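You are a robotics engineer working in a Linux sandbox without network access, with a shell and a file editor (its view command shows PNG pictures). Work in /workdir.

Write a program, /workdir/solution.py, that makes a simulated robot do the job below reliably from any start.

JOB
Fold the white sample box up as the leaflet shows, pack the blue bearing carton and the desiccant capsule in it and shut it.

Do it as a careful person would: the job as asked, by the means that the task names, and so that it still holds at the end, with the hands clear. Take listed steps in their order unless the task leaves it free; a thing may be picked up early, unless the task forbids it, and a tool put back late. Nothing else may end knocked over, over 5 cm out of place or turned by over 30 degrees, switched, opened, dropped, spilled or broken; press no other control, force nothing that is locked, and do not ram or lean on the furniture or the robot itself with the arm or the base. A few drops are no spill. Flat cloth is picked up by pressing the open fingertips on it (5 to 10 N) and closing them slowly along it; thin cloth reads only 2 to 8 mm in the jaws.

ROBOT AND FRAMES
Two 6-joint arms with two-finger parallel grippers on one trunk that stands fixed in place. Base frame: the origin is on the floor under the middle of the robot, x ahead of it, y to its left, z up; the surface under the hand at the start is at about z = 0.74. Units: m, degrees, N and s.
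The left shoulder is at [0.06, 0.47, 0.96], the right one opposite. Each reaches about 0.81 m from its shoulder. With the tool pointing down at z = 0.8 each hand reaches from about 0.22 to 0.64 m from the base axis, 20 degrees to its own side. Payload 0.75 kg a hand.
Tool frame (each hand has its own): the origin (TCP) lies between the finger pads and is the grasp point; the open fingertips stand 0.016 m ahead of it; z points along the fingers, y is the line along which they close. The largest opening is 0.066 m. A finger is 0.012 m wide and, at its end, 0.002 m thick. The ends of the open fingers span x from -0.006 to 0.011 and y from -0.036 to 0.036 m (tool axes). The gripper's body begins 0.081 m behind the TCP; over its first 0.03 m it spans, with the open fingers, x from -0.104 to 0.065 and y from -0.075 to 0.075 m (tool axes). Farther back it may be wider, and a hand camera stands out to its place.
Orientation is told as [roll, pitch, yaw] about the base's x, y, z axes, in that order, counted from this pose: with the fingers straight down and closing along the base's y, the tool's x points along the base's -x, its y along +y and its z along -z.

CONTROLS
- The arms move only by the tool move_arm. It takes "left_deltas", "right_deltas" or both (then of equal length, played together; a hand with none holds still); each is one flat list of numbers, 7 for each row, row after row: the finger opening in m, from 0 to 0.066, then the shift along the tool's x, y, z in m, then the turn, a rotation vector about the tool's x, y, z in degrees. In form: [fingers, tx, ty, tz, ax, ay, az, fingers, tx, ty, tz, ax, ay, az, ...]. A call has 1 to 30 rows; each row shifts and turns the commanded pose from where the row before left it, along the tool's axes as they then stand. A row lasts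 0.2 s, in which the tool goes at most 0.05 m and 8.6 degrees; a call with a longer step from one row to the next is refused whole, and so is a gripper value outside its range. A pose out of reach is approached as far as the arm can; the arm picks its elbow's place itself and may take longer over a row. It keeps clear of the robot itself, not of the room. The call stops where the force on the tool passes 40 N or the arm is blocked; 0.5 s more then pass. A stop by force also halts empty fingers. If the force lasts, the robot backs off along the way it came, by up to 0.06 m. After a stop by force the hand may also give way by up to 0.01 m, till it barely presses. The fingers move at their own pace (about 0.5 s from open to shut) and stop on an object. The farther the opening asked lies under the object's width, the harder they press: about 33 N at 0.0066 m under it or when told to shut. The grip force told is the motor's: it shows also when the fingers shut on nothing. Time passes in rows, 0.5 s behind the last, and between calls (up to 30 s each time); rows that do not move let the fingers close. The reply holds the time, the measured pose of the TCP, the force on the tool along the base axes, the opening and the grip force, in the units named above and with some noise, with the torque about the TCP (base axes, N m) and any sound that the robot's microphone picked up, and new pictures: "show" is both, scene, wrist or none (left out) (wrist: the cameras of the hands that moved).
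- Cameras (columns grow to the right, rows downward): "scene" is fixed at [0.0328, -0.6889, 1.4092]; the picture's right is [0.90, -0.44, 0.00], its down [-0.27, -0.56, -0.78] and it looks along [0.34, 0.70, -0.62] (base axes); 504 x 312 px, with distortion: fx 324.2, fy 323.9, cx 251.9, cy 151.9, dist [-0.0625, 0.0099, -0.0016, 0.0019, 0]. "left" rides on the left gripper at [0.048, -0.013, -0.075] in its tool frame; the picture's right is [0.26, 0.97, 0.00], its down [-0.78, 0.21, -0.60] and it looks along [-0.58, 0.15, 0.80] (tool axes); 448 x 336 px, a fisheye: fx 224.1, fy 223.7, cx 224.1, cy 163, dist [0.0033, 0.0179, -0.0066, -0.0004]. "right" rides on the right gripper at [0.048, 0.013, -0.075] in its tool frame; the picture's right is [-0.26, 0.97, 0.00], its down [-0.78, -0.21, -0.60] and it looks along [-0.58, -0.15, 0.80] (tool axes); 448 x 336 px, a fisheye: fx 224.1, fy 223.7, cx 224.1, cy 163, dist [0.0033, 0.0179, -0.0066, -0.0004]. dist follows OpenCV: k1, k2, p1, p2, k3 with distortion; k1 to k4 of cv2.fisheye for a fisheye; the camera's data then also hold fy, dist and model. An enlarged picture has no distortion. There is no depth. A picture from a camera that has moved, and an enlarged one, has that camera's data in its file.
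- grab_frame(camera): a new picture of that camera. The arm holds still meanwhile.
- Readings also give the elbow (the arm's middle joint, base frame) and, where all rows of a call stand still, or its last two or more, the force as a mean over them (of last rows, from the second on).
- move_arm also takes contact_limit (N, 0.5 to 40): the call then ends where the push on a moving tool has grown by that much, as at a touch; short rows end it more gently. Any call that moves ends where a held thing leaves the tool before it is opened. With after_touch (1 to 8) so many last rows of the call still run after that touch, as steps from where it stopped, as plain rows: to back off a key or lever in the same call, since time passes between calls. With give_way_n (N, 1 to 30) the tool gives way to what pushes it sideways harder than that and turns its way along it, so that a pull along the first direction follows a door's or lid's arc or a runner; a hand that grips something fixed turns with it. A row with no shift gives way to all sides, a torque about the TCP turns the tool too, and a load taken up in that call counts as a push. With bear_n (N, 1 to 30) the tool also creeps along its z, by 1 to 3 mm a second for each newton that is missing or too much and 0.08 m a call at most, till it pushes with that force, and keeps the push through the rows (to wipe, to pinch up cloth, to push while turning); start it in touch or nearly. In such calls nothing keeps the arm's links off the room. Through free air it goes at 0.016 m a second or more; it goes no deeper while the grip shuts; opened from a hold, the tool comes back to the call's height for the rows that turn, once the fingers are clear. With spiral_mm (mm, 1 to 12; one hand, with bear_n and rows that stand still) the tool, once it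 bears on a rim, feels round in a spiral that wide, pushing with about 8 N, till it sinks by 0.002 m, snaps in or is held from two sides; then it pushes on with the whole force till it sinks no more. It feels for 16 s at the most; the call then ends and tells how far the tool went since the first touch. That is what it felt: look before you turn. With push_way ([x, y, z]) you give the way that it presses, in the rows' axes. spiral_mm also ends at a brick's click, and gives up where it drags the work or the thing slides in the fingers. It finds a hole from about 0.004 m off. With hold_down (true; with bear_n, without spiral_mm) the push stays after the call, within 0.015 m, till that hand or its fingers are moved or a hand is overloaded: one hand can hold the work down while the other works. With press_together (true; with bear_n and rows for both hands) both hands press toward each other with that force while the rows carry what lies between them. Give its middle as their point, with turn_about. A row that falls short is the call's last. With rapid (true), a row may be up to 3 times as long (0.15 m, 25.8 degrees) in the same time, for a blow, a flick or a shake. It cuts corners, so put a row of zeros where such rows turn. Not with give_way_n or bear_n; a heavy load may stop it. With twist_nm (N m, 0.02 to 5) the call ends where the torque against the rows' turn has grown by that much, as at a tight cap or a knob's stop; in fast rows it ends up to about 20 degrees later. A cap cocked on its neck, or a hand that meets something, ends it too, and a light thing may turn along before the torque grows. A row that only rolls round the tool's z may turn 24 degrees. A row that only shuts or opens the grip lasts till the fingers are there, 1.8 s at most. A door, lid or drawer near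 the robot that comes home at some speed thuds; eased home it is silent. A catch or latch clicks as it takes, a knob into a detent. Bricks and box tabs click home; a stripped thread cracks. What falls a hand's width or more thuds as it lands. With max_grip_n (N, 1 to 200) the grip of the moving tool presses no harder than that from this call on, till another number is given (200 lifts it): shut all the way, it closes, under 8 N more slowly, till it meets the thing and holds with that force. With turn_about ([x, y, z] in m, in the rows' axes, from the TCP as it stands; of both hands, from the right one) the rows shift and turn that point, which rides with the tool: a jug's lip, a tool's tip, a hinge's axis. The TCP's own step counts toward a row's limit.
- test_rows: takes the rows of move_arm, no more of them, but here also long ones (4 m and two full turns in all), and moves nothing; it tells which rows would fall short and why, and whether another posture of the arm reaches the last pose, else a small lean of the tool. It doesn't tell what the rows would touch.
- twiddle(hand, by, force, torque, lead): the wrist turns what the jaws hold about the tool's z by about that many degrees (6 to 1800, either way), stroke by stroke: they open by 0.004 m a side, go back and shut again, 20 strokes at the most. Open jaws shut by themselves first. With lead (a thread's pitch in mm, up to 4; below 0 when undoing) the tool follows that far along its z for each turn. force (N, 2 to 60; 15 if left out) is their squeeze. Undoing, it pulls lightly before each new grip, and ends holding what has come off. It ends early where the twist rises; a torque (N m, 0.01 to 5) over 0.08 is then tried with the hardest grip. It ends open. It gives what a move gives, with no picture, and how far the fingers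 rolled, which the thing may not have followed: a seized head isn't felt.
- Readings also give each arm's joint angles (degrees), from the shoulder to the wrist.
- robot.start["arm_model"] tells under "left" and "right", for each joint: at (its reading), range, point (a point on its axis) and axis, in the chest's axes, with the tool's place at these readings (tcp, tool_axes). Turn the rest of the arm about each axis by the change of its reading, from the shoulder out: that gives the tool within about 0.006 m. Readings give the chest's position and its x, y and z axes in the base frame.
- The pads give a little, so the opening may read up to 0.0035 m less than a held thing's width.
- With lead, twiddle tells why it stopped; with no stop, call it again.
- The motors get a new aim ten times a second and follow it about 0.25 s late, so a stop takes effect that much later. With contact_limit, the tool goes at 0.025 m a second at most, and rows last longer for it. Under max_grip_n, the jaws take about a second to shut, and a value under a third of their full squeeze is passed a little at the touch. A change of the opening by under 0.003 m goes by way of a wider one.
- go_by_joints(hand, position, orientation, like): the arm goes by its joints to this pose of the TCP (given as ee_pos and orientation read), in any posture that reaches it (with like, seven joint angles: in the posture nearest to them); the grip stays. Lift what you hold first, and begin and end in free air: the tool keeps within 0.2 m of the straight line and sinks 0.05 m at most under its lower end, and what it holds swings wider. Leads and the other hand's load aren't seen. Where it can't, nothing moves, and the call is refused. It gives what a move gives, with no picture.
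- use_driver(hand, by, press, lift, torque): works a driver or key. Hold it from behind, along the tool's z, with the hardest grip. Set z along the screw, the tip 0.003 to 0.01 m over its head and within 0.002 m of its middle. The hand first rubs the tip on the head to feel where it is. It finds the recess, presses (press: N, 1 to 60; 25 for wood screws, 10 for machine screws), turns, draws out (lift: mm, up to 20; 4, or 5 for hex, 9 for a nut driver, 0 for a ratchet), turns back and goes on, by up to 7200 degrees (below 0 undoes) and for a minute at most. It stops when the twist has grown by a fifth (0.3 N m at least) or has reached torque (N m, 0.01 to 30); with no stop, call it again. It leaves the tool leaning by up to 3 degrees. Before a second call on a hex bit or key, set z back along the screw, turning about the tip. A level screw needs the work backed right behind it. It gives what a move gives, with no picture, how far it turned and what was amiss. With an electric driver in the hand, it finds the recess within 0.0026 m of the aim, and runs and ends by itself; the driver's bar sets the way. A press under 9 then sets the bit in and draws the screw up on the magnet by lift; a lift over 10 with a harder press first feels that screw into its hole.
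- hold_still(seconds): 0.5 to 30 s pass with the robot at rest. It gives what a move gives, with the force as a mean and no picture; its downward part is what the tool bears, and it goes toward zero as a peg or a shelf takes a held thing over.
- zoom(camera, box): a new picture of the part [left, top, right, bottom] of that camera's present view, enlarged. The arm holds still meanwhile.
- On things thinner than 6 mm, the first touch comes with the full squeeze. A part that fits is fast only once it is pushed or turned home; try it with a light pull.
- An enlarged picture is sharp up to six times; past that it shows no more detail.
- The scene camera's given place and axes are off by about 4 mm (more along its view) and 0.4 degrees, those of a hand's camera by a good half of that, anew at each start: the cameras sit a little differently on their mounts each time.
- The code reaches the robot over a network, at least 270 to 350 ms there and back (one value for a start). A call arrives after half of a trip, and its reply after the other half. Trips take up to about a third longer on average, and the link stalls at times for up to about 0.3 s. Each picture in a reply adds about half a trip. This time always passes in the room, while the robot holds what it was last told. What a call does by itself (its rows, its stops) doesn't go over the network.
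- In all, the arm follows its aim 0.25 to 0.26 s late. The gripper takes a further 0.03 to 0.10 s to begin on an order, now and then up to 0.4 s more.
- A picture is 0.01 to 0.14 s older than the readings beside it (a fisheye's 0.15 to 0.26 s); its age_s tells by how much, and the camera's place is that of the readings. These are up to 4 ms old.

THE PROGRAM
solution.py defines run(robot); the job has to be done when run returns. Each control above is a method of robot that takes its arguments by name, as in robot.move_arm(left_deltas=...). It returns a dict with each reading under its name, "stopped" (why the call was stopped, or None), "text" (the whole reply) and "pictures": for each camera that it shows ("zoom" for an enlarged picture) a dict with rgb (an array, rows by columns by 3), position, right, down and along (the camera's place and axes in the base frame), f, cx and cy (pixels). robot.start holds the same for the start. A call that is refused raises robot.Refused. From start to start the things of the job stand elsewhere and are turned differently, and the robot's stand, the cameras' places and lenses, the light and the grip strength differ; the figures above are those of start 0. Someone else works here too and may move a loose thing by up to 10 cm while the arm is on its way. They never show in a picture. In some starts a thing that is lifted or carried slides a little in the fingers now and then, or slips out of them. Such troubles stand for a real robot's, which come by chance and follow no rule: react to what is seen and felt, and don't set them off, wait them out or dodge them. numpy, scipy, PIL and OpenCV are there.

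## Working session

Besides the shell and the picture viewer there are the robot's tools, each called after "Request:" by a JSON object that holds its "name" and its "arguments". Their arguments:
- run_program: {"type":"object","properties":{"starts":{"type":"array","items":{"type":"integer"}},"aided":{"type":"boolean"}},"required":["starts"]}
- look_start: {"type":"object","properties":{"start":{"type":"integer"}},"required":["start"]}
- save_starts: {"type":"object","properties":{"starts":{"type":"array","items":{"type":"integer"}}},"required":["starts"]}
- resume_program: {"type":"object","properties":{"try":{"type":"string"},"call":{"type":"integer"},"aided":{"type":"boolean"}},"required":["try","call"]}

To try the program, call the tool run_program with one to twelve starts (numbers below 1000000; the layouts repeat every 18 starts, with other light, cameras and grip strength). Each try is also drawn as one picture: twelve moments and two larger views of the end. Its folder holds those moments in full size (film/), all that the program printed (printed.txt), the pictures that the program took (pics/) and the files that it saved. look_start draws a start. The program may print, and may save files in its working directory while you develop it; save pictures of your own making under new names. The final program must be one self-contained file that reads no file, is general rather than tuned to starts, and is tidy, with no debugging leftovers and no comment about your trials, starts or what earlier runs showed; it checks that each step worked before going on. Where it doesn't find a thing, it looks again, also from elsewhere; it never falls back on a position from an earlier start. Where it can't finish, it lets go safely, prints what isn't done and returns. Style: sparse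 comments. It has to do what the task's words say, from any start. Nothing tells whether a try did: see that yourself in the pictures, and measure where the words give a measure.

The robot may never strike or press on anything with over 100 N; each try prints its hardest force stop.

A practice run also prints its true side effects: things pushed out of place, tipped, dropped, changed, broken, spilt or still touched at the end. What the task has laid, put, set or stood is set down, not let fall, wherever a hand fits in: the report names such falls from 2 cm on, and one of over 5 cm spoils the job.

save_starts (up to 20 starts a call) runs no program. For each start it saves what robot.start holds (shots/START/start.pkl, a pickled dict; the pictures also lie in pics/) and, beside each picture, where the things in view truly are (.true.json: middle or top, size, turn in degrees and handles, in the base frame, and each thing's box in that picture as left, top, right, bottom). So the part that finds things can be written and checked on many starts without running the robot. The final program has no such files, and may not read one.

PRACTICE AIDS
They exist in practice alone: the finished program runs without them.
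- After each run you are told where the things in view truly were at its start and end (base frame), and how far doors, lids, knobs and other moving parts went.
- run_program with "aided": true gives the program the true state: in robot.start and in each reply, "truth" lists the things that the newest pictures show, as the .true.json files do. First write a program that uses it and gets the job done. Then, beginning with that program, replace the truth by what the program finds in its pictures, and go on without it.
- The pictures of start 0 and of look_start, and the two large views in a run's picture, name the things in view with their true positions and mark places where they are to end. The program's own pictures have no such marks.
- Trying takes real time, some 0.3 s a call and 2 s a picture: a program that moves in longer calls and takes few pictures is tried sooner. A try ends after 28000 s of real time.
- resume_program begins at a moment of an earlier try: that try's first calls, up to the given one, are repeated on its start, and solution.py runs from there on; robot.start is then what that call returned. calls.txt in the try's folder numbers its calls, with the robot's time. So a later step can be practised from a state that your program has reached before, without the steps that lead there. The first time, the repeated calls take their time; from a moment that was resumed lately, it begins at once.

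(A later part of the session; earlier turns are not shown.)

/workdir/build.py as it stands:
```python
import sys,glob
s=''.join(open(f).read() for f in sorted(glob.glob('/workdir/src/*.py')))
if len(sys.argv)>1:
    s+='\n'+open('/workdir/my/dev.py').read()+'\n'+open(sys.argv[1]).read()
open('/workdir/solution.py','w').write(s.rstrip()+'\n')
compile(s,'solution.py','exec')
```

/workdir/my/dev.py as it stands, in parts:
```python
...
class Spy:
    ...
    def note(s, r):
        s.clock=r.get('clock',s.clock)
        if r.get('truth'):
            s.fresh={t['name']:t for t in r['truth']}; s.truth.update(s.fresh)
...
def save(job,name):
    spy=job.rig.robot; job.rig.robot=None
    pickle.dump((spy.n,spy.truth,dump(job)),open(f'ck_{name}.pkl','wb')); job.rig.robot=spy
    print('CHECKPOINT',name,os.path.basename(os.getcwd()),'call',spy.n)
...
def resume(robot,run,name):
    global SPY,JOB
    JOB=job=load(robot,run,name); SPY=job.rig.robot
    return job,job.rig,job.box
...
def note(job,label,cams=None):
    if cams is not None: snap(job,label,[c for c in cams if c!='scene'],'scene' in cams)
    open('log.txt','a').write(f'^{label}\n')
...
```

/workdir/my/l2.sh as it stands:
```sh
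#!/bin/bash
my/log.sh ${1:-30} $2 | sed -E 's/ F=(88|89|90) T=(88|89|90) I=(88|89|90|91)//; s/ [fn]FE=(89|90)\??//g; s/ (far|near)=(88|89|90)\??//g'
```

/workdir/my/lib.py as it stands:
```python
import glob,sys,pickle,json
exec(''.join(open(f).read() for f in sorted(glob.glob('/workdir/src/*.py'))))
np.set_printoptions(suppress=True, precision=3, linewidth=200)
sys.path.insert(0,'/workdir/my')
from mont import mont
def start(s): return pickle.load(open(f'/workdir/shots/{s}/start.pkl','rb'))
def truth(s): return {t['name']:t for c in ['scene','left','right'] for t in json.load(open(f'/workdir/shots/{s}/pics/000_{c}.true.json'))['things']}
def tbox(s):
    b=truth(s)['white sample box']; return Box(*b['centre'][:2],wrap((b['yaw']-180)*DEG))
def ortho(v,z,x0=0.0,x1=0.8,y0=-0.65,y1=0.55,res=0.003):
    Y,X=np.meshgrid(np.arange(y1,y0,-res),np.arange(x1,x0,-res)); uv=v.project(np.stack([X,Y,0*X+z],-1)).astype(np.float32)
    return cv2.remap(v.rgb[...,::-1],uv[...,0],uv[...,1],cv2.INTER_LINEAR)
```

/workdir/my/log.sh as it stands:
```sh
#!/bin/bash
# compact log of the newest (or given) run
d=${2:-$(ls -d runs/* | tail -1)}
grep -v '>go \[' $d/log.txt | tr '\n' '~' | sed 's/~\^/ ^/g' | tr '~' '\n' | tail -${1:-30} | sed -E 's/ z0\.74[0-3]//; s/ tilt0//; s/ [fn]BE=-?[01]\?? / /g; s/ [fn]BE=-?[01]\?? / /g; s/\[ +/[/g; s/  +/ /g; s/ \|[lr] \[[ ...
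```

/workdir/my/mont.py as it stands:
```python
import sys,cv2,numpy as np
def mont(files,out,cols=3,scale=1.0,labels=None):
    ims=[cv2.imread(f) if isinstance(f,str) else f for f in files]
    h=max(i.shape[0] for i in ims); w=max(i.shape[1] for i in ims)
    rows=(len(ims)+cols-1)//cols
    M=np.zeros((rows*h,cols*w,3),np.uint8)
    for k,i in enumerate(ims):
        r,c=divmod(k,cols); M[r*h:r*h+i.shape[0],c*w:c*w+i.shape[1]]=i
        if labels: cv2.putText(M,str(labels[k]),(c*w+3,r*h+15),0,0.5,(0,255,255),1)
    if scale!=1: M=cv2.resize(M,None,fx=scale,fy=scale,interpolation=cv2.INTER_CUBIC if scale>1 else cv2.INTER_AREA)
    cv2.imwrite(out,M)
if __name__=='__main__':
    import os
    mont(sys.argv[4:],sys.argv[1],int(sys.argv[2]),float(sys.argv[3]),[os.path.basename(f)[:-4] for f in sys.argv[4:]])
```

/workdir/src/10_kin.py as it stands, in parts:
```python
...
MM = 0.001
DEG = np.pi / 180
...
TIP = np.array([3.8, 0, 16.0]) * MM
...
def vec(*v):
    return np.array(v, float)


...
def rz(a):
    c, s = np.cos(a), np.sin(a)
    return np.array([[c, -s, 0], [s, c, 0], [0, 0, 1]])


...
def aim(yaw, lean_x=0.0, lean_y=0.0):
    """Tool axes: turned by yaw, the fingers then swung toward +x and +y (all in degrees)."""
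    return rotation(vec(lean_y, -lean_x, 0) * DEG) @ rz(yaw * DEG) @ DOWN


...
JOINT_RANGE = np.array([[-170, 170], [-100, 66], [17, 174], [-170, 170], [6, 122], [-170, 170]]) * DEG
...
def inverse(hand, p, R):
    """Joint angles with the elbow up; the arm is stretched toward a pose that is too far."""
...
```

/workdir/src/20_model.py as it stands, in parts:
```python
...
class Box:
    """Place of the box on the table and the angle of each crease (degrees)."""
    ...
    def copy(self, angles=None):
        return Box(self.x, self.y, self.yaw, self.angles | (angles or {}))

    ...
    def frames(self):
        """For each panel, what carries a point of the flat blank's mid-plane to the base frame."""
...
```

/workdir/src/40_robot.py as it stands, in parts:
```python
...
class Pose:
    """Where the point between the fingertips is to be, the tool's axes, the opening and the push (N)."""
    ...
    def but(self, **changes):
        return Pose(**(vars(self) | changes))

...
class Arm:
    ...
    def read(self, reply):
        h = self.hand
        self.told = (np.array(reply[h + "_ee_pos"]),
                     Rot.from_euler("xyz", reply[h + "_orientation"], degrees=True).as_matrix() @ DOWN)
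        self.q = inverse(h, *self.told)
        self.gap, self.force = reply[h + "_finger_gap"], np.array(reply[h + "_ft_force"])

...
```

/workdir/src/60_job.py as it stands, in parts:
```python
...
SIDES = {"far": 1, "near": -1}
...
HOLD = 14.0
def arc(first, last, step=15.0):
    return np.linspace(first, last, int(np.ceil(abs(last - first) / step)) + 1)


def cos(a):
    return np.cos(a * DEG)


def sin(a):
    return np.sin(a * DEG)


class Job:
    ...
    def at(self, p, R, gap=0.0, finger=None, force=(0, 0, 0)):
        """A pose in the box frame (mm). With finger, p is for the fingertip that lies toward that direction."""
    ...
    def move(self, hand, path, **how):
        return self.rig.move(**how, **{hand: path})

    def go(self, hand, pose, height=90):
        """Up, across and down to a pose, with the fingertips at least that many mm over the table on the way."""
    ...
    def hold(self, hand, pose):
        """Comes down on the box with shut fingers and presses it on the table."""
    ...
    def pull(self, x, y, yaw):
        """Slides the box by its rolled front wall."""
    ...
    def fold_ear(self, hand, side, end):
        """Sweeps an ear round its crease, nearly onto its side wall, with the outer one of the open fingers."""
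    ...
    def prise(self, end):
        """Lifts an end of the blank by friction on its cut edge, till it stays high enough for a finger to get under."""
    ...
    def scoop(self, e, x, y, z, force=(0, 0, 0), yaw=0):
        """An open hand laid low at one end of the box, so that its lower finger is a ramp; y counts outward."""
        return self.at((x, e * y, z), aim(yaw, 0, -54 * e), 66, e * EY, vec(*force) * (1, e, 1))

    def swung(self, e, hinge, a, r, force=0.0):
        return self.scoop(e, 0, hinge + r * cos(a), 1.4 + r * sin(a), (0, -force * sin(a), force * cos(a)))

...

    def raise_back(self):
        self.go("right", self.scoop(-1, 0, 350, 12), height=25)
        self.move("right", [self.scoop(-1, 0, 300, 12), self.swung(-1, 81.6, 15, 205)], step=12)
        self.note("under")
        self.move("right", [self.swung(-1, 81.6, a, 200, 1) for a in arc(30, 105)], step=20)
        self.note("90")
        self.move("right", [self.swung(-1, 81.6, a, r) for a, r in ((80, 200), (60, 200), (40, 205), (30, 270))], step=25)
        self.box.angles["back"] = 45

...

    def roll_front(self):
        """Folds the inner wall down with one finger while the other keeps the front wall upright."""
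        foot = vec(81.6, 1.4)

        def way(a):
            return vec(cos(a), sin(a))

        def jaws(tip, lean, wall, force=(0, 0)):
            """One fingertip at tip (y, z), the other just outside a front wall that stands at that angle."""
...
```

Request:
{"name": "resume_program", "arguments": {"try": "067_start3", "call": 179, "aided": true}}

```text
start 3: the program ran to its end; ended at 476 s after 21 calls; force stops 0; side effects: sample box lid is still touched; picture: runs/070_start3/film.png
truly, at the start (base frame, m): white sample box middle [0.365, -0.04, 0.741], turned -171.0 degrees; blue bearing carton middle [0.42, 0.308, 0.75], turned -102.0 degrees; white sample box inside top [0.365, -0.042, 0.743], turned -171.0 degrees; desiccant capsule middle [0.245, 0.352, 0.75], turned 86.0 degrees; white sample box right side middle [0.265, -0.056, 0.741], turned to -0.0 degrees (shut 90.0, open 0.0); white sample box front wall middle [0.347, 0.065, 0.741], turned to -0.0 degrees (shut 90.0, open 0.0); white sample box left side middle [0.464, -0.023, 0.741], turned to -0.0 degrees (shut 90.0, open 0.0); white sample box wall top middle [0.343, 0.092, 0.741], turned to -0.0 degrees (shut 90.0, open 0.0); white sample box back wall middle [0.382, -0.145, 0.741], turned to -0.0 degrees (shut 90.0, open 0.0); white sample box right front ear middle [0.247, 0.05, 0.741], turned to -0.0 degrees (shut 90.0, open 0.0); white sample box right back ear middle [0.282, -0.161, 0.741], turned to 0.0 degrees (shut 90.0, open 0.0); white sample box inner wall middle [0.338, 0.12, 0.741], turned to 0.0 degrees (shut 90.0, open 0.0); white sample box left front ear middle [0.447, 0.083, 0.741], turned to -0.0 degrees (shut 90.0, open 0.0); white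 sample box left back ear middle [0.482, -0.128, 0.741], turned to 0.0 degrees (shut 90.0, open 0.0); white sample box lid middle [0.399, -0.244, 0.741], turned to 0.0 degrees (shut 90.0, open 0.0); white sample box right lid wing middle [0.309, -0.262, 0.741], turned to 0.0 degrees (shut 90.0, open 0.0)
truly, at the end (base frame, m): white sample box middle [0.372, 0.036, 0.788], turned 169.0 degrees; blue bearing carton middle [0.42, 0.308, 0.75], turned -102.0 degrees; white sample box inside top [0.372, 0.034, 0.788], turned 169.0 degrees; desiccant capsule middle [0.245, 0.352, 0.75], turned 86.0 degrees; white sample box lid middle [0.334, -0.157, 0.741], turned to 9.9 degrees (shut 90.0, open 0.0); white sample box back wall middle [0.353, -0.059, 0.746], turned to 17.7 degrees (shut 90.0, open 0.0); white sample box right lid wing middle [0.244, -0.143, 0.742], turned to 1.1 degrees (shut 90.0, open 0.0); white sample box left lid wing middle [0.419, -0.177, 0.752], turned to 35.6 degrees (shut 90.0, open 0.0); white sample box right back ear middle [0.308, -0.034, 0.773], turned to 89.4 degrees (shut 90.0, open 0.0); white sample box left back ear middle [0.405, -0.053, 0.773], turned to 88.2 degrees (shut 90.0, open 0.0); white sample box lid flap middle [0.316, -0.252, 0.742], turned to 1.0 degrees (shut 90.0, open 0.0); white sample box right side middle [0.294, 0.04, 0.809], turned to 89.1 degrees (shut 90.0, open 0.0); white sample box left side middle [0.445, 0.01, 0.809], turned to 89.1 degrees (shut 90.0, open 0.0); white sample box inner wall middle [0.383, 0.09, 0.844], turned to 90.4 degrees (shut 90.0, open 0.0); white sample box wall top middle [0.381, 0.082, 0.867], turned to 88.7 degrees (shut 90.0, open 0.0); white sample box front wall middle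 [0.384, 0.096, 0.847], turned to 89.4 degrees (shut 90.0, open 0.0)
truly, parts that move: white sample box right side turns from 90 (shut) to 0 (open) degrees: -0 at the start, -0 to 89.2 on the way, 89.1 at the end; white sample box front wall turns from 90 (shut) to 0 (open) degrees: -0 at the start, -0 to 89.4 on the way, 89.4 at the end; white sample box left side turns from 90 (shut) to 0 (open) degrees: -0 at the start, -0 to 89.2 on the way, 89.1 at the end; white sample box wall top turns from 90 (shut) to 0 (open) degrees: -0 at the start, -0 to 88.8 on the way, 88.7 at the end; white sample box back wall turns from 90 (shut) to 0 (open) degrees: -0 at the start, -0 to 64.3 on the way, 17.7 at the end; white sample box right front ear turns from 90 (shut) to 0 (open) degrees: -0 at the start, -0 to 89.6 on the way, 89.6 at the end; white sample box right back ear turns from 90 (shut) to 0 (open) degrees: 0 at the start, 0 to 90.1 on the way, 89.4 at the end; white sample box inner wall turns from 90 (shut) to 0 (open) degrees: 0 at the start, 0 to 90.4 on the way, 90.4 at the end
CHECKPOINT back 070_start3 call 189
move:574 < move:645 < _mv:1039 < fold_wing:843 < experiment:1066 < run:1007 Trouble('the left hand cannot reach [ 0.344 -0.144  0.758]')
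```

```bash
cd /workdir && my/l2.sh 30 | sed -E 's/ [fn]BE=(88|89|90)\??//g'
```

```text
prise [181] .355 0.057 -0.6 nW=1 |r*[1 -295 6] e[1 -3 0] g66 F[-7 -13 14] 
prise [182] .355 0.058 -0.6 B=4 L=20 Fl=6 nW=1 |r*[1 -277 105] e[1 1 5] g66 F[7 -3 -3] 
prise [183] .355 0.058 -0.6 B=2 L=37 Fl=6 nW=1 |r*[1 -257 152] e[1 4 6] g66 F[3 -1 -3] ^prised
prise [184] .355 0.058 -0.6 L=9 Fl=1 nW=1 |r*[-1 -322 97] e[-1 2 1] g66 F[1 1 4] 
raise_back [186] .355 0.058 -0.6 B=3 L=19 Fl=1 nW=1 |r*[2 -262 84] e[2 -2 3] g66 F[-0 -1 -7] ^under
raise_back [187] .355 0.058 -1.1 B=64 L=52 Fl=1 nW=1 |r*[-1 -11 219] e[-1 -1 -2] g66 F[-8 -9 1] ^90
raise_back [188] .355 0.058 -1.1 B=23 L=21 Fl=1 nW=1 |r*[1 -296 165] e[1 -0 2] g66 F[10 3 -6] ^back
go [190] .355 0.057 -0.6 B=23 L=21 Fl=1 nW=1 |l*[-1 -153 90] e[-1 0 2] g0 F[-10 15 1] 
go [191] .355 0.057 -0.6 B=23 L=21 Fl=1 nW=1 |l*[-1 -184 91] e[-1 2 0] g0 F[-12 18 1] 
 [192] .355 0.054 z0.766 -0.6 tilt18 B=18 L=12 Fl=1 nW=1 |l*[-2 -185 16] e[-2 1 -1] g0 F[1 -2 5] ^lid
fold_wing [194] .354 0.052 z0.768 0.4 tilt19 B=18 L=10 Fl=1 nW=1 |l*[-1 -182 15] e[-1 4 -3] g0 F[-11 17 5] 
fold_wing [196] .354 0.052 z0.768 0.6 tilt19 B=18 L=10 Fl=1 nW=1 |r*[104 -238 29] e[1 -4 1] g66 F[-8 -5 6] ^under
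fold_wing [197] .353 0.046 z0.786 0.6 tilt27 B=18 L=11 Fl=1 nW=1 |l*[-0 -185 7] e[-0 1 4] g0 F[2 -0 23] ^down
fold_wing [198] .374 0.033 z0.790 -12.2 tilt29 B=18 L=11 Fl=1 nW=1 |r*[56 -258 28] e[14 -25 -6] g66 F[13 -4 6] ^over
fold_wing [199] .372 0.036 z0.788 -11.0 tilt28 B=18 L=10 Fl=1 nW=1 |r*[78 -328 66] e[-2 2 -1] g66 F[8 2 -9] ^far
```

```bash
cd /workdir
python3 - <<'EOF'
s=open('src/60_job.py').read()
a=s.index('    def raise_back(self):'); b=s.index('    def roll_front(self):')
s=s[:a]+'''    def on(self, panel, p, gap, angles=None, yaw=0, slant=0, force=(0, 0, 0)):
        """The jaws round a panel from the lid's free end; p in mm on the flat blank, the creases at those angles."""
        R, t = self.box.copy(angles).frames()[panel]
        return Pose(t + R @ vec(*p) * MM, R @ rz(slant * DEG) @ aim(yaw, 0, 90), gap * MM, R @ vec(*force))

    def raise_back(self):
        def held(back, lid, gap=0, y=-268, pull=0.0):
            return self.on("lid", (0, y, 0), gap, {"back": back, "lid": lid}, force=(0, -pull, 0))

        self.go("right", self.scoop(-1, 0, 350, 12), height=25)
        self.move("right", [self.scoop(-1, 0, 300, 12), self.swung(-1, 81.6, 15, 200), self.swung(-1, 81.6, 30, 187)], step=12)
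        self.note("under")
        self.move("right", [held(15, 22, 30), held(15, 22)], step=12, rest=1)
        self.note("pinched")
        self.move("right", [held(a, np.interp(a, [15, 60], [22, 4]), pull=3) for a in arc(25, 92)], step=15, rest=1)
        self.note("90")
        self.move("right", [held(a, 4) for a in arc(80, 40)] + [held(40, 4, 45), held(40, 4, 45, -345)], step=20)
        self.box.angles.update(back=40, lid=5)

    def fold_wing(self, side):
        """Takes a wing by its corner and turns it as far as the finger on its inside allows."""
        s, wing, start = SIDES[side], side + " wing", self.box.angles[side + " wing"]

        def held(a, gap=0, out=0):
            return self.on(wing, (s * (99 + out * sin(20)), -249 - out * cos(20), 0), gap, {wing: a}, 90 + 90 * s, 20 * s)

        self.go("right", held(start, 50, 85), height=120)
        self.move("right", [held(start, 50), held(start)], step=15, rest=1)
        self.note("gripped", ["right"])
        self.move("right", [held(a) for a in arc(start + 10, 145)], step=10, rest=1)
        self.note("over", ["right"])
        self.move("right", [held(a) for a in arc(130, 70)] + [held(70, 20), held(70, 20, 85)], step=15)
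        self.box.angles[wing] = 70

    def flatten_wing(self, side):
        """With one finger behind the lid, wipes the wing inward with the other and pinches it flat."""
        s, wing = SIDES[side], side + " wing"

        def pose(a, y=-250, clear=0.0, shut=False):
            behind = np.interp(a, [45, 90, 135, 180], [12, 11, 7.5, 1.4]) + clear
            x, z = vec(71.9, 0) + 29 * vec(cos(a), sin(a)) + behind * vec(sin(a), -cos(a))
            gap = max(z, 4) + 2
            return self.on("lid", (s * x, y, gap / 2 - 2), 0 if shut else gap, yaw=90 + 90 * s, force=(-2 * s * sin(a) * (not clear), 0, 0))

        start = self.box.angles[wing]
        self.go("right", pose(start, -335, 10).but(gap=0.05), height=120)
        self.move("right", [pose(start, clear=10).but(gap=0.05), pose(start, clear=5)], step=15)
        self.note("beside", ["right"])
        self.move("right", [pose(a) for a in arc(start + 10, 160)] + [pose(175, shut=True)], step=6, rest=3)
        self.note("flat", ["right"])
        self.move("right", [pose(a, clear=2) for a in arc(150, 70, 20)] + [pose(70, -335, 5)], step=15)
        self.box.angles[wing] = 90

    def fold_flap(self):
        def held(a, gap=0, out=0):
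            lowered = {n: self.box.angles[n] * np.interp(a, [0, 100], [1, 0.6]) for n in ("back", "lid")}
            return self.on("flap", (0, -297 - out, 0), gap, lowered | {"flap": a})

        start = self.box.angles["flap"]
        self.go("right", held(start, 50, 45), height=120)
        self.move("right", [held(start, 50), held(start)], step=15, rest=1)
        self.move("right", [held(a) for a in arc(start + 10, 115)], step=12, rest=1)
        self.note("flap", ["right"])
        self.move("right", [held(a) for a in arc(100, 50)] + [held(50, 30), held(50, 30, 55)], step=15)
        self.box.angles["flap"] = 55

'''+s[b:]
open('src/60_job.py','w').write(s)
EOF
cat > my/e3.py <<'EOF'
def experiment(robot):
    job,rig,box=resume(robot,'067','ears'); job.look()
    job.prise('back'); job.look()
    job.raise_back(); job.note('back',['scene']); job.look()
    save(job,'back')
    if job.box.angles['back']<20: return
    for name in SIDES:
        job.fold_wing(name); job.look()
        job.flatten_wing(name); job.note(name,['scene']); job.look()
    save(job,'wings')
    job.fold_flap(); job.note('flap',['scene'])
    save(job,'flap')
EOF
python3 build.py my/e3.py; LIM=8 LX=.4925 python3 my/mock.py 3
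```

```text
  ! raise_back:834 jump=22( )
  ! raise_back:836 jump=27( )
CHECKPOINT back mock call 189
move:574 < move:645 < _mv:1063 < go:655 < fold_wing:846 < experiment:1088 < run:1031 Trouble('the right hand cannot reach [ 0.489 -0.199  0.913]')
clock 36
```

```bash
cd /workdir && cat > my/t.py <<'EOF'
exec(open('/workdir/my/lib.py').read())
class J(Job):
    def __init__(s,b): s.box=b
def q(h,P): return (inverse(h,P.p-P.R@TIP,P.R)/DEG).round().astype(int)
for cy in (0.06,-0.05):
    j=J(Box(.355,cy,0,{'back':40,'lid':5})); print('cy',cy)
    for b,l in ((15,22),(40,13),(55,5),(70,4),(92,4)): print(' back',b,q('right',j.on('lid',(0,-268,0),0,{'back':b,'lid':l})))
    for side,s in SIDES.items():
        w=side+' wing'
        for yaw in (0,180):
            print(' ',side,yaw,[str(q('right',j.on(w,(s*(99+o*sin(20)),-249-o*cos(20),0),0,{w:a},yaw,20*s))) for a,o in ((0,85),(0,0),(50,0),(100,0),(145,0))])
            print('    flat',[str(q('right',j.on('lid',(s*x,y,15),0,yaw=yaw))) for x,y in((100,-335),(100,-250),(43,-250))])
    print(' flap',[str(q('right',j.on('flap',(0,-297,0),0,{'flap':a,'back':40-a*.15}))) for a in (0,40,80,115)])
EOF
python3 my/t.py
```

```text
cy 0.06
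 back 15 [ 22  20 127  84  48 -48]
 back 40 [ 34  12 116  50  41  -2]
 back 55 [ 39  13 107  33  45  18]
 back 70 [48 21 87 12 61 43]
 back 92 [ 58  53  28  -3 104  58]
  far 0 ['[14 39 71 47 86 -4]', '[21 42 77 50 75 -7]', '[ 29  35  78  34  68 -39]', '[ 36  22  96  25  46 -77]', '[  39   14  116   42   20 -136]']
    flat ['[ 17  19 100  52  58 -10]', '[ 25  28  97  58  49 -13]', '[ 28  21 110  64  44 -18]']
  far 180 ['[ 14  37  74  47  85 175]', '[ 21  40  80  50  75 172]', '[ 29  34  81  35  68 140]', '[ 36  22  97  26  46 101]', '[ 38  15 116  43  21  42]']
    flat ['[ 18  18 101  53  58 169]', '[ 25  27  99  59  49 166]', '[ 29  20 112  64  43 161]']
  near 0 ['[ 53 -23 155  91   8 -27]', '[ 55   1 148 162  18 -97]', '[ 56   1 132  18  16  95]', '[ 46   9 118  31  41 124]', '[ 36  17 113  46  55 146]']
    flat ['[ 32 -12 140  62  43 -12]', '[ 43   4 137  82  32 -29]', '[ 36  11 127  74  37 -25]']
  near 180 ['[ 55 -23 156  98   6 148]', '[ 57   2 148 167  18  80]', '[ 57   1 131  15  16 -81]', '[ 47   9 116  30  42 -55]', '[ 36  18 111  46  56 -33]']
    flat ['[ 33 -13 141  62  42 169]', '[ 44   4 138  84  31 151]', '[ 37  10 129  75  36 155]']
 flap ['[ 25  10 123  64  46 -21]', '[ 39  13 107  11  54  34]', '[ 51  30  86 -14  83  55]', '[ 56  51  65 -28 109  58]']
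cy -0.05
 back 15 [  2  18 132  71  58 -54]
 back 40 [ 16   5 126  50  49 -18]
 back 55 [ 24   4 120  37  49   1]
 back 70 [ 37   8 106  15  57  30]
 back 92 [52 26 75 -4 83 52]
  far 0 ['[  2  36  77  43  92 -14]', '[  9  37  87  46  80 -18]', '[ 17  27  92  34  70 -53]', '[ 23  14 110  30  47 -95]', '[  23    6  129   57   27 -163]']
    flat ['[  2  16 104  50  68 -21]', '[ 11  23 106  56  57 -25]', '[ 12  15 120  60  53 -30]']
  far 180 ['[  2  34  79  43  92 165]', '[  9  35  89  46  80 162]', '[ 16  26  93  34  69 126]', '[ 22  14 111  31  47  84]', '[ 21   7 128  57  28  16]']
    flat ['[  2  15 106  50  67 158]', '[ 11  22 108  57  56 155]', '[ 13  14 121  61  52 150]']
  near 0 ['[ 10 -41 165  64  42 -27]', '[ 30 -11 162 121  28 -76]', '[ 38 -13 148  42  21  57]', '[ 30  -2 132  34  45 105]', '[ 20   9 125  43  60 132]']
    flat ['[  4 -19 146  53  62 -26]', '[ 20  -4 149  72  44 -38]', '[ 16   4 138  67  47 -36]']
  near 180 ['[ 11 -43 166  63  41 155]', '[ 32 -11 164 125  28 101]', '[  40  -13  148   39   21 -119]', '[ 31  -2 131  34  45 -73]', '[ 21  10 123  43  61 -47]']
    flat ['[  4 -20 147  53  62 154]', '[ 21  -6 150  73  44 142]', '[ 17   3 139  68  47 144]']
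 flap ['[  6   5 129  57  57 -32]', '[ 24   3 120  13  53  17]', '[ 41  17 107 -18  72  49]', '[ 49  36  95 -32  93  60]']
```

```bash
cd /workdir && python3 - <<'EOF'
s=open('src/60_job.py').read()
s=s.replace("{wing: a}, 90 + 90 * s, 20 * s)","{wing: a}, 0, 20 * s)").replace("0 if shut else gap, yaw=90 + 90 * s, force","0 if shut else gap, force")
open('src/60_job.py','w').write(s)
s=open('my/e3.py').read()
s=s.replace("resume(robot,'067','ears'); job.look()\n","""resume(robot,'065','click'); job.look()
    job.go('right',job.at((0,-150,110),aim(0)))
    job.hold('left',job.at((0,20,3),aim(90,0,-20),force=(0,0,-HOLD)))
    for name in SIDES:
        job.fold_ear('right',name,'back'); job.look()
""")
open('my/e3.py','w').write(s)
EOF
python3 build.py my/e3.py; LIM=8 LX=.4925 python3 my/mock.py 3
```

```text
  ! go:655<fold_ear:770 joint=5(right q5) plate=4(r:rail w:plate)
  ! fold_ear:771 plate=5(r:rail w:plate)
CHECKPOINT back mock call 185
  ! go:655<fold_wing:846 leaflet=-26(r:bracket w:leaflet)
  ! fold_wing:847 leaflet=-26(r:bracket w:leaflet)
  ! fold_wing:849 leaflet=-22(r:bracket w:leaflet) box=-2(r:root+ b:flap) joint=5(right q6)
  ! fold_wing:851 box=1(r:root+ b:flap)
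  ! flatten_wing:868 box=2(r:root- b:flap)
  ! flatten_wing:870 box=6(r:root- b:flap)
  ! fold_wing:849 box=-6(r:root+ b:flap)
  ! fold_wing:851 box=-3(r:root+ b:flap)
  ! flatten_wing:868 box=2(r:root- b:flap)
  ! flatten_wing:870 box=6(r:root- b:flap)
CHECKPOINT wings mock call 201
CHECKPOINT flap mock call 205
clock 144
```

Request:
{"name": "resume_program", "arguments": {"try": "065_start3", "call": 166, "aided": true}}

```text
start 3: the program ran to its end; ended at 441 s after 23 calls; force stops 0; side effects: sample box is still touched; sample box left dust is still touched; picture: runs/071_start3/film.png
truly, at the start (base frame, m): white sample box middle [0.365, -0.04, 0.741], turned -171.0 degrees; blue bearing carton middle [0.42, 0.308, 0.75], turned -102.0 degrees; white sample box inside top [0.365, -0.042, 0.743], turned -171.0 degrees; desiccant capsule middle [0.245, 0.352, 0.75], turned 86.0 degrees; white sample box right side middle [0.265, -0.056, 0.741], turned to -0.0 degrees (shut 90.0, open 0.0); white sample box front wall middle [0.347, 0.065, 0.741], turned to -0.0 degrees (shut 90.0, open 0.0); white sample box left side middle [0.464, -0.023, 0.741], turned to -0.0 degrees (shut 90.0, open 0.0); white sample box wall top middle [0.343, 0.092, 0.741], turned to -0.0 degrees (shut 90.0, open 0.0); white sample box back wall middle [0.382, -0.145, 0.741], turned to -0.0 degrees (shut 90.0, open 0.0); white sample box right front ear middle [0.247, 0.05, 0.741], turned to -0.0 degrees (shut 90.0, open 0.0); white sample box right back ear middle [0.282, -0.161, 0.741], turned to 0.0 degrees (shut 90.0, open 0.0); white sample box inner wall middle [0.338, 0.12, 0.741], turned to 0.0 degrees (shut 90.0, open 0.0); white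 sample box left front ear middle [0.447, 0.083, 0.741], turned to -0.0 degrees (shut 90.0, open 0.0); white sample box left back ear middle [0.482, -0.128, 0.741], turned to 0.0 degrees (shut 90.0, open 0.0); white sample box lid middle [0.399, -0.244, 0.741], turned to 0.0 degrees (shut 90.0, open 0.0); white sample box right lid wing middle [0.309, -0.262, 0.741], turned to 0.0 degrees (shut 90.0, open 0.0)
truly, at the end (base frame, m): white sample box middle [0.353, -0.071, 0.741], turned 179.0 degrees; blue bearing carton middle [0.42, 0.308, 0.75], turned -102.0 degrees; white sample box inside top [0.353, -0.072, 0.743], turned 179.0 degrees; desiccant capsule middle [0.245, 0.352, 0.75], turned 86.0 degrees; white sample box inner wall middle [0.355, 0.004, 0.766], turned to 89.2 degrees (shut 90.0, open 0.0); white sample box front wall middle [0.355, 0.011, 0.766], turned to 89.4 degrees (shut 90.0, open 0.0); white sample box left lid wing middle [0.44, -0.257, 0.817], turned to 0.0 degrees (shut 90.0, open 0.0); white sample box wall top middle [0.355, 0.008, 0.791], turned to 90.0 degrees (shut 90.0, open 0.0); white sample box right front ear middle [0.307, 0.009, 0.766], turned to 89.6 degrees (shut 90.0, open 0.0); white sample box right side middle [0.276, -0.069, 0.766], turned to 89.2 degrees (shut 90.0, open 0.0); white sample box left side middle [0.43, -0.072, 0.766], turned to 89.2 degrees (shut 90.0, open 0.0); white sample box lid flap middle [0.348, -0.325, 0.879], turned to 1.0 degrees (shut 90.0, open 0.0); white sample box right back ear middle [0.302, -0.148, 0.766], turned to 89.0 degrees (shut 90.0, open 0.0); white sample box lid middle [0.349, -0.253, 0.815], turned to 13.9 degrees (shut 90.0, open 0.0); white sample box left back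 ear middle [0.401, -0.151, 0.766], turned to 87.9 degrees (shut 90.0, open 0.0); white sample box back wall middle [0.351, -0.174, 0.753], turned to 27.6 degrees (shut 90.0, open 0.0)
truly, parts that move: white sample box right side turns from 90 (shut) to 0 (open) degrees: -0 at the start, -0 to 89.2 on the way, 89.2 at the end; white sample box front wall turns from 90 (shut) to 0 (open) degrees: -0 at the start, -0 to 89.4 on the way, 89.4 at the end; white sample box left side turns from 90 (shut) to 0 (open) degrees: -0 at the start, -0 to 89.2 on the way, 89.2 at the end; white sample box wall top turns from 90 (shut) to 0 (open) degrees: -0 at the start, -0 to 90 on the way, 90 at the end; white sample box back wall turns from 90 (shut) to 0 (open) degrees: -0 at the start, -0 to 79.9 on the way, 27.6 at the end; white sample box right front ear turns from 90 (shut) to 0 (open) degrees: -0 at the start, -0 to 89.6 on the way, 89.6 at the end; white sample box right back ear turns from 90 (shut) to 0 (open) degrees: 0 at the start, -34.3 to 170.6 on the way, 89 at the end; white sample box inner wall turns from 90 (shut) to 0 (open) degrees: 0 at the start, 0 to 89.2 on the way, 89.2 at the end
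CHECKPOINT back 071_start3 call 186
move:574 < move:645 < _mv:1063 < fold_wing:849 < experiment:1092 < run:1031 Trouble('the right hand cannot reach [ 0.408 -0.272  0.855]')
```

```bash
cd /workdir && my/l2.sh 40 | sed -E 's/ [fn]BE=(88|89|90)\??//g' | tail -32
```

```text
go [167] .350 -0.070 -1.7 fBE=-29 nBE=-34 nW=1 |r*[1 -152 111] e[1 -2 1] g0 F[8 6 -4] 
hold [169] .351 -0.072 -1.7 fBE=-29 nBE=-34 nW=1 |l*[-3 23 5] e[-3 3 2] g0 F[-2 2 24] 
fold_ear [171] .351 -0.072 -2.3 fBE=169 nBE=-34 nW=1 |r*[42 -43 28] e[4 0 -0] g40 F[-9 -7 3] ^ear over
fold_ear [172] .351 -0.072 -2.3 nBE=-34 nW=1 |r*[27 -105 84] e[-1 -0 -1] g40 F[-0 1 -7] 
fold_ear [174] .351 -0.072 -2.3 nBE=171 nW=1 |r*[-40 -42 26] e[-1 1 -2] g40 F[6 4 -1] ^ear over
fold_ear [175] .351 -0.072 -2.3 nW=1 |r*[-28 -104 87] e[-0 1 2] g40 F[0 1 -7] 
prise [177] .351 -0.072 -2.3 nW=1 |r*[1 -298 6] e[1 -6 0] g66 F[-13 -12 15] 
prise [178] .352 -0.070 -1.7 L=24 Fl=8 nW=1? |r*[3 -277 104] e[3 2 3] g66 F[-3 -8 -2] 
prise [179] .352 -0.070 -1.7 L=38 Fl=7 nW=1? |r*[4 -256 151] e[4 4 5] g66 F[0 -5 -3] ^prised
prise [180] .352 -0.070 -1.7 L=10 Fl=1 nW=1 |r*[1 -323 95] e[1 2 -1] g66 F[-7 4 2] 
raise_back [182] .352 -0.070 -1.7 L=28 Fl=1 nW=1 |r*[1 -226 123] e[1 -2 1] g66 F[-1 -0 -9] ^under
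raise_back [183] .352 -0.070 -1.7 L=29 Fl=1 nW=1 |r*[-1 -241 94] e[-1 -2 -3] g2 F[2 0 1] ^pinched
raise_back [184] .353 -0.071 -1.1 B=80 L=19 Fl=1 nW=1 |r*[-0 -67 188] e[-0 -1 1] g2 F[-11 -12 -5] ^90
raise_back [185] .353 -0.071 -1.1 B=28 L=14 Fl=1 nW=1 |r*[1 -274 181] e[1 -1 -1] g45 F[0 1 -8] ^back
fold_wing [188] .353 -0.071 -1.1 B=28 L=14 Fl=1 nW=1? |r*[99 -213 101] e[-0 0 -2] g2 F[-3 -1 3] ^gripped
```

View /workdir/my/sheet.png

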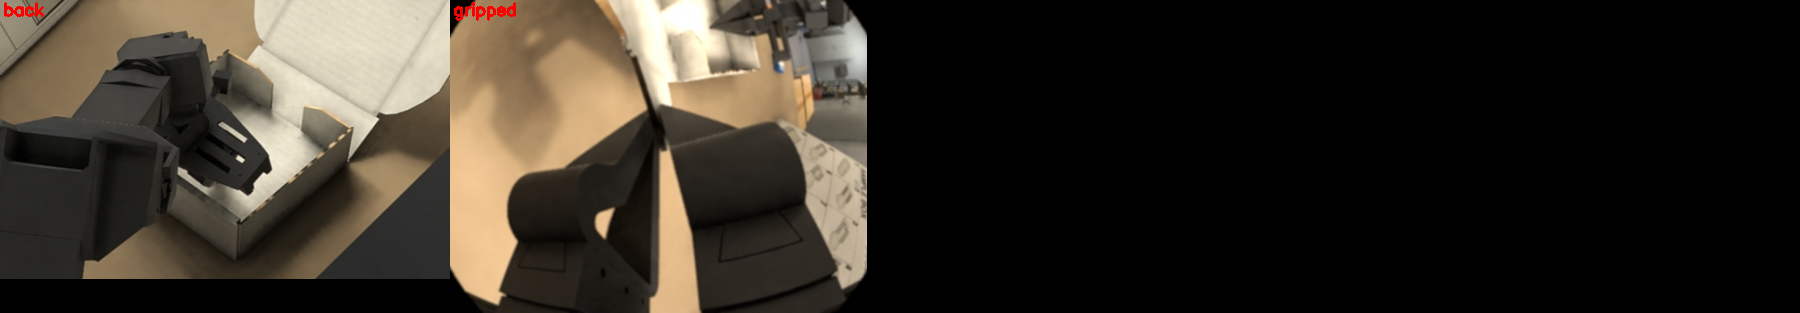

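```bash
cd /workdir && python3 - <<'EOF'
s=open('src/60_job.py').read()
s=s.replace("{wing: a}, 0, 20 * s)","{wing: a}, 90 + 90 * s, 20 * s)")
open('src/60_job.py','w').write(s)
EOF
cat > my/e3.py <<'EOF'
def experiment(robot):
    job,rig,box=resume(robot,'071','back'); job.look()
    for name in SIDES:
        job.fold_wing(name); job.look()
        job.flatten_wing(name); job.note(name,['scene']); job.look()
    save(job,'wings')
    job.fold_flap(); job.note('flap',['scene'])
    save(job,'flap')
EOF
python3 build.py my/e3.py; LIM=8 LX=.4925 python3 my/mock.py 3
```

```text
  ! go:655<fold_wing:846 leaflet=7(r:lens w:leaflet)
  ! fold_wing:847 leaflet=7(r:lens w:leaflet)
  ! fold_wing:849 box=-7(r:root- b:flap)
  ! fold_wing:851 box=-4(r:root- b:flap)
  ! flatten_wing:866 leaflet=3(r:bracket w:leaflet)
  ! flatten_wing:868 box=3(r:root- b:flap)
  ! flatten_wing:870 box=6(r:root- b:flap)
  ! go:655<fold_wing:846 joint=5(right q3)
  ! fold_wing:847 joint=5(right q3)
  ! fold_wing:849 box=-7(r:root+ b:flap)
  ! fold_wing:851 box=-4(r:root+ b:flap)
  ! flatten_wing:868 box=3(r:root- b:flap)
  ! flatten_wing:870 box=6(r:root- b:flap)
CHECKPOINT wings mock call 202
CHECKPOINT flap mock call 206
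clock 80
```

Request:
{"name": "resume_program", "arguments": {"try": "071_start3", "call": 186, "aided": true}}

```text
start 3: the program ran to its end; ended at 475 s after 13 calls; force stops 0; side effects: sample box is still touched; picture: runs/072_start3/film.png
truly, at the start (base frame, m): white sample box middle [0.365, -0.04, 0.741], turned -171.0 degrees; blue bearing carton middle [0.42, 0.308, 0.75], turned -102.0 degrees; white sample box inside top [0.365, -0.042, 0.743], turned -171.0 degrees; desiccant capsule middle [0.245, 0.352, 0.75], turned 86.0 degrees; white sample box right side middle [0.265, -0.056, 0.741], turned to -0.0 degrees (shut 90.0, open 0.0); white sample box front wall middle [0.347, 0.065, 0.741], turned to -0.0 degrees (shut 90.0, open 0.0); white sample box left side middle [0.464, -0.023, 0.741], turned to -0.0 degrees (shut 90.0, open 0.0); white sample box wall top middle [0.343, 0.092, 0.741], turned to -0.0 degrees (shut 90.0, open 0.0); white sample box back wall middle [0.382, -0.145, 0.741], turned to -0.0 degrees (shut 90.0, open 0.0); white sample box right front ear middle [0.247, 0.05, 0.741], turned to -0.0 degrees (shut 90.0, open 0.0); white sample box right back ear middle [0.282, -0.161, 0.741], turned to 0.0 degrees (shut 90.0, open 0.0); white sample box inner wall middle [0.338, 0.12, 0.741], turned to 0.0 degrees (shut 90.0, open 0.0); white sample box left front ear middle [0.447, 0.083, 0.741], turned to -0.0 degrees (shut 90.0, open 0.0); white sample box left back ear middle [0.482, -0.128, 0.741], turned to 0.0 degrees (shut 90.0, open 0.0); white sample box lid middle [0.399, -0.244, 0.741], turned to 0.0 degrees (shut 90.0, open 0.0); white sample box right lid wing middle [0.309, -0.262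, 0.741], turned to 0.0 degrees (shut 90.0, open 0.0)
truly, at the end (base frame, m): white sample box middle [0.347, -0.073, 0.741], turned 174.0 degrees; blue bearing carton middle [0.42, 0.308, 0.75], turned -102.0 degrees; white sample box inside top [0.347, -0.075, 0.743], turned 174.0 degrees; desiccant capsule middle [0.245, 0.352, 0.75], turned 86.0 degrees; white sample box inner wall middle [0.355, 0.001, 0.766], turned to 89.3 degrees (shut 90.0, open 0.0); white sample box front wall middle [0.355, 0.008, 0.766], turned to 89.4 degrees (shut 90.0, open 0.0); white sample box wall top middle [0.355, 0.005, 0.791], turned to 89.9 degrees (shut 90.0, open 0.0); white sample box right front ear middle [0.308, 0.01, 0.766], turned to 89.6 degrees (shut 90.0, open 0.0); white sample box left front ear middle [0.402, 0.0, 0.766], turned to 89.6 degrees (shut 90.0, open 0.0); white sample box right side middle [0.271, -0.066, 0.766], turned to 89.2 degrees (shut 90.0, open 0.0); white sample box left side middle [0.424, -0.081, 0.766], turned to 89.2 degrees (shut 90.0, open 0.0); white sample box right back ear middle [0.29, -0.147, 0.766], turned to 89.0 degrees (shut 90.0, open 0.0); white sample box left back ear middle [0.389, -0.157, 0.766], turned to 87.8 degrees (shut 90.0, open 0.0); white sample box lid flap middle [0.322, -0.325, 0.881], turned to -3.8 degrees (shut 90.0, open 0.0); white sample box back wall middle [0.337, -0.176, 0.754], turned to 29.7 degrees (shut 90.0, open 0.0); white sample box left lid wing middle [0.401, -0.25, 0.833], turned to 94.3 degrees (shut 90.0, open 0.0)
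truly, parts that move: white sample box right side turns from 90 (shut) to 0 (open) degrees: -0 at the start, -0 to 89.2 on the way, 89.2 at the end; white sample box front wall turns from 90 (shut) to 0 (open) degrees: -0 at the start, -0 to 89.4 on the way, 89.4 at the end; white sample box left side turns from 90 (shut) to 0 (open) degrees: -0 at the start, -0 to 89.2 on the way, 89.2 at the end; white sample box wall top turns from 90 (shut) to 0 (open) degrees: -0 at the start, -0 to 90 on the way, 89.9 at the end; white sample box back wall turns from 90 (shut) to 0 (open) degrees: -0 at the start, -0 to 79.9 on the way, 29.7 at the end; white sample box right front ear turns from 90 (shut) to 0 (open) degrees: -0 at the start, -0 to 89.6 on the way, 89.6 at the end; white sample box right back ear turns from 90 (shut) to 0 (open) degrees: 0 at the start, -34.3 to 170.6 on the way, 89 at the end; white sample box inner wall turns from 90 (shut) to 0 (open) degrees: 0 at the start, 0 to 89.3 on the way, 89.3 at the end
move:574 < move:645 < _mv:1063 < go:655 < fold_wing:846 < experiment:1084 < run:1031 Trouble('the right hand cannot reach [ 0.203 -0.332  0.897]')
```

```bash
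cd /workdir && my/l2.sh 40 | sed -E 's/ [fn]BE=(88|89|90)\??//g' | tail -32
```

```text
fold_wing [188] .353 -0.071 -1.1 B=28 L=14 Fl=1 nW=1? |r*[98 -213 102] e[-1 -0 -2] g2 F[-5 -1 4] ^gripped
fold_wing [190] .352 -0.071 -1.7 B=32 L=6 Fl=-16 fW=140 nW=1 |r*[51 -205 115] e[1 -2 -0] g2 F[12 4 -7] ^over
fold_wing [192] .352 -0.071 -1.7 B=30 L=12 Fl=-4 fW=70 nW=1? |r*[91 -237 195] e[0 1 -1] g20 F[1 0 -7] 
flatten_wing [194] .352 -0.071 -1.7 B=30 L=12 Fl=-4 fW=70 nW=1? |r*[96 -208 110] e[-2 -0 -1] g24 F[10 -0 -7] ^beside
flatten_wing [196] .347 -0.073 -5.7 B=30? L=12 Fl=-4 fW=172 nW=1? |r*[47 -218 107] e[4 -4 2] g4 F[8 0 1] ^flat
flatten_wing [198] .347 -0.073 -5.7 B=30 L=12? Fl=-4 fW=94 nW=1? |r*[98 -271 167] e[1 1 0] g24 F[2 -0 -7] ^far
```

View /workdir/my/sheet.png

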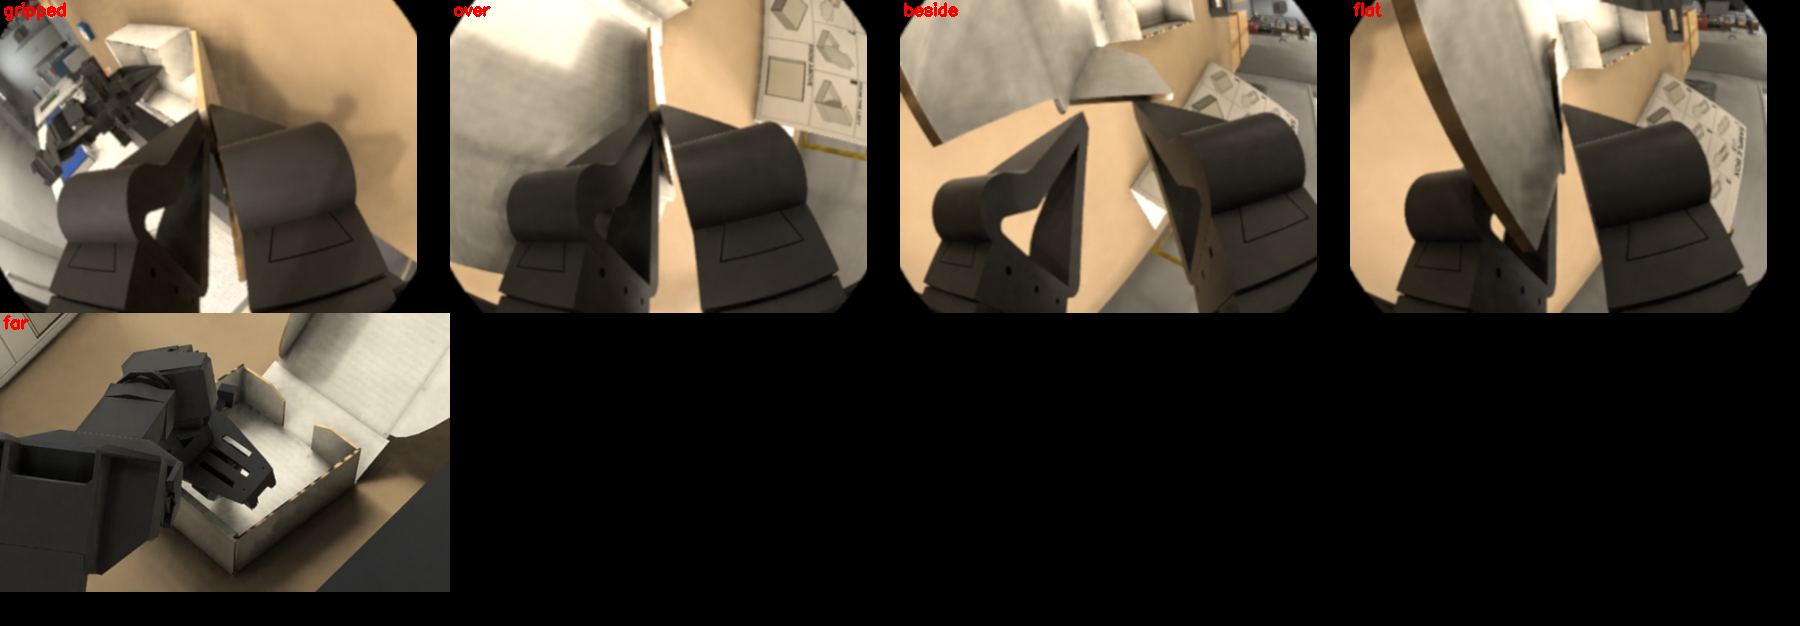

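```bash
cd /workdir && cat > my/t.py <<'EOF'
exec(open('/workdir/my/lib.py').read())
class J(Job):
    def __init__(s,b): s.box=b
def q(h,P): return inverse(h,P.p-P.R@TIP,P.R)/DEG
def marg(qs):
    qs=np.array(qs); m=np.minimum(qs-JOINT_RANGE[:,0]/DEG,JOINT_RANGE[:,1]/DEG-qs).min(0); return f"q{m.argmin()+1}:{m.min():3.0f} d4:{np.abs(np.diff(qs[:,3])).max():3.0f}"
for cx in (.35,.37):
  for cy in (-.06,-.03,0,.03):
   for yw in (-5,0,8):
    j=J(Box(cx,cy,yw*DEG,{'back':28,'lid':14})); o=f"{cx} {cy:5.2f} {yw:2d}"
    for side,yaw,sl in (('far',180,20),('near',0,20),('near',0,10)):
        s=SIDES[side]; w=side+' wing'
        o+=f" | {side}{sl} "+marg([q('right',j.on(w,(s*(99+k*sin(sl)),-249-k*cos(sl),0),0,{w:a},yaw,sl*s)) for a,k in [(0,55),(0,30)]+[(a,0) for a in range(0,146,12)]])
    print(o)
EOF
python3 my/t.py
```

```text
0.35 -0.06 -5 | far20 q6: 14 d4: 15 | near20 q3: -0 d4: 35 | near10 q3:  7 d4: 19
0.35 -0.06  0 | far20 q6: 12 d4: 13 | near20 q3:  5 d4: 20 | near10 q3: 13 d4: 14
0.35 -0.06  8 | far20 q6:  9 d4: 10 | near20 q3: 15 d4: 12 | near10 q3: 24 d4:  9
0.35 -0.03 -5 | far20 q6: 12 d4: 17 | near20 q5:  1 d4: 55 | near10 q3:  8 d4: 18
0.35 -0.03  0 | far20 q6: 10 d4: 14 | near20 q3:  6 d4: 26 | near10 q3: 14 d4: 14
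0.35 -0.03  8 | far20 q6:  6 d4: 10 | near20 q3: 15 d4: 15 | near10 q3: 24 d4:  9
0.35  0.00 -5 | far20 q6:  9 d4: 19 | near20 q4: -5 d4: 91 | near10 q3: 11 d4: 18
0.35  0.00  0 | far20 q6:  7 d4: 15 | near20 q5:  5 d4: 34 | near10 q3: 15 d4: 14
0.35  0.00  8 | far20 q6:  4 d4: 11 | near20 q3: 16 d4: 18 | near10 q3: 25 d4:  9
0.35  0.03 -5 | far20 q6:  7 d4: 20 | near20 q4: -9 d4:197 | near10 q5: 11 d4: 16
0.35  0.03  0 | far20 q6:  5 d4: 16 | near20 q5:  2 d4: 44 | near10 q5: 18 d4: 13
0.35  0.03  8 | far20 q6:  1 d4: 11 | near20 q5: 14 d4: 21 | near10 q3: 27 d4:  9
0.37 -0.06 -5 | far20 q6: 12 d4: 14 | near20 q3:  3 d4: 29 | near10 q3: 11 d4: 16
0.37 -0.06  0 | far20 q6: 10 d4: 12 | near20 q3:  8 d4: 18 | near10 q3: 17 d4: 12
0.37 -0.06  8 | far20 q6:  6 d4:  9 | near20 q3: 19 d4: 12 | near10 q3: 28 d4:  8
0.37 -0.03 -5 | far20 q6: 10 d4: 16 | near20 q5:  3 d4: 41 | near10 q3: 12 d4: 16
0.37 -0.03  0 | far20 q6:  8 d4: 13 | near20 q3:  9 d4: 23 | near10 q3: 17 d4: 12
0.37 -0.03  8 | far20 q6:  4 d4: 10 | near20 q3: 19 d4: 14 | near10 q3: 28 d4:  8
0.37  0.00 -5 | far20 q6:  7 d4: 17 | near20 q5: -0 d4: 59 | near10 q3: 14 d4: 15
0.37  0.00  0 | far20 q6:  5 d4: 14 | near20 q5:  8 d4: 29 | near10 q3: 19 d4: 12
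0.37  0.00  8 | far20 q6:  1 d4: 10 | near20 q5: 19 d4: 16 | near10 q3: 29 d4:  8
0.37  0.03 -5 | far20 q6:  5 d4: 18 | near20 q4: -5 d4: 87 | near10 q5: 13 d4: 14
0.37  0.03  0 | far20 q6:  3 d4: 14 | near20 q5:  4 d4: 38 | near10 q5: 19 d4: 11
0.37  0.03  8 | far20 q6: -2 d4: 10 | near20 q5: 16 d4: 19 | near10 q5: 29 d4:  8
```

```bash
cd /workdir && python3 - <<'EOF'
s=open('src/60_job.py').read()
a=s.index('        s, wing, start = SIDES[side], side + " wing"'); b=s.index('    def flatten_wing')
s=s[:a]+'''        s, wing, start = SIDES[side], side + " wing", self.box.angles[side + " wing"]
        slant = 15 + 5 * s

        def held(a, gap=0, out=0):
            return self.on(wing, (s * (100 + out * sin(slant)), -250 - out * cos(slant), 0), gap, {wing: a}, 90 + 90 * s, slant * s)

        self.go("right", held(start, 50, 45), height=200)
        self.move("right", [held(start, 50), held(start)], step=15, rest=1)
        self.note("gripped")
        self.move("right", [held(a) for a in arc(start + 10, 122 + slant)], step=10, rest=1)
        self.note("over")
        self.move("right", [held(a) for a in arc(120, 65)] + [held(65, 20), held(65, 20, 45)], step=15)
        self.box.angles[wing] = 68

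'''+s[b:]
s=s.replace('''self.go("right", pose(start, -335, 10).but(gap=0.05), height=120)''','''self.go("right", pose(start, -295, 10).but(gap=0.05), height=150)''')
s=s.replace("[pose(70, -335, 5)]","[pose(70, -295, 5)]").replace('self.note("beside", ["right"])','self.note("beside")').replace('self.note("flat", ["right"])','self.note("flat")')
s=s.replace('''self.go("right", held(start, 50, 45), height=120)''','''self.go("right", held(start, 50, 45), height=200)''')
open('src/60_job.py','w').write(s)
EOF
python3 build.py my/e3.py; LIM=8 LX=.4925 python3 my/mock.py 3
```

```text
  ! go:655<fold_wing:847 joint=5(right q6)
  ! go:655<fold_wing:847 leaflet=6(r:lens w:leaflet)
  ! fold_wing:848 leaflet=7(r:lens w:leaflet)
  ! fold_wing:850 box=-5(r:root- b:flap)
  ! fold_wing:852 box=-1(r:root- b:flap)
  ! flatten_wing:867 leaflet=3(r:bracket w:leaflet)
  ! flatten_wing:869 box=3(r:root- b:flap)
  ! flatten_wing:871 box=6(r:root- b:flap)
  ! fold_wing:850 box=-6(r:root+ b:flap)
  ! fold_wing:852 box=-4(r:root+ b:flap)
  ! flatten_wing:869 box=3(r:root- b:flap)
  ! flatten_wing:871 box=6(r:root- b:flap)
CHECKPOINT wings mock call 203
CHECKPOINT flap mock call 207
clock 74
```

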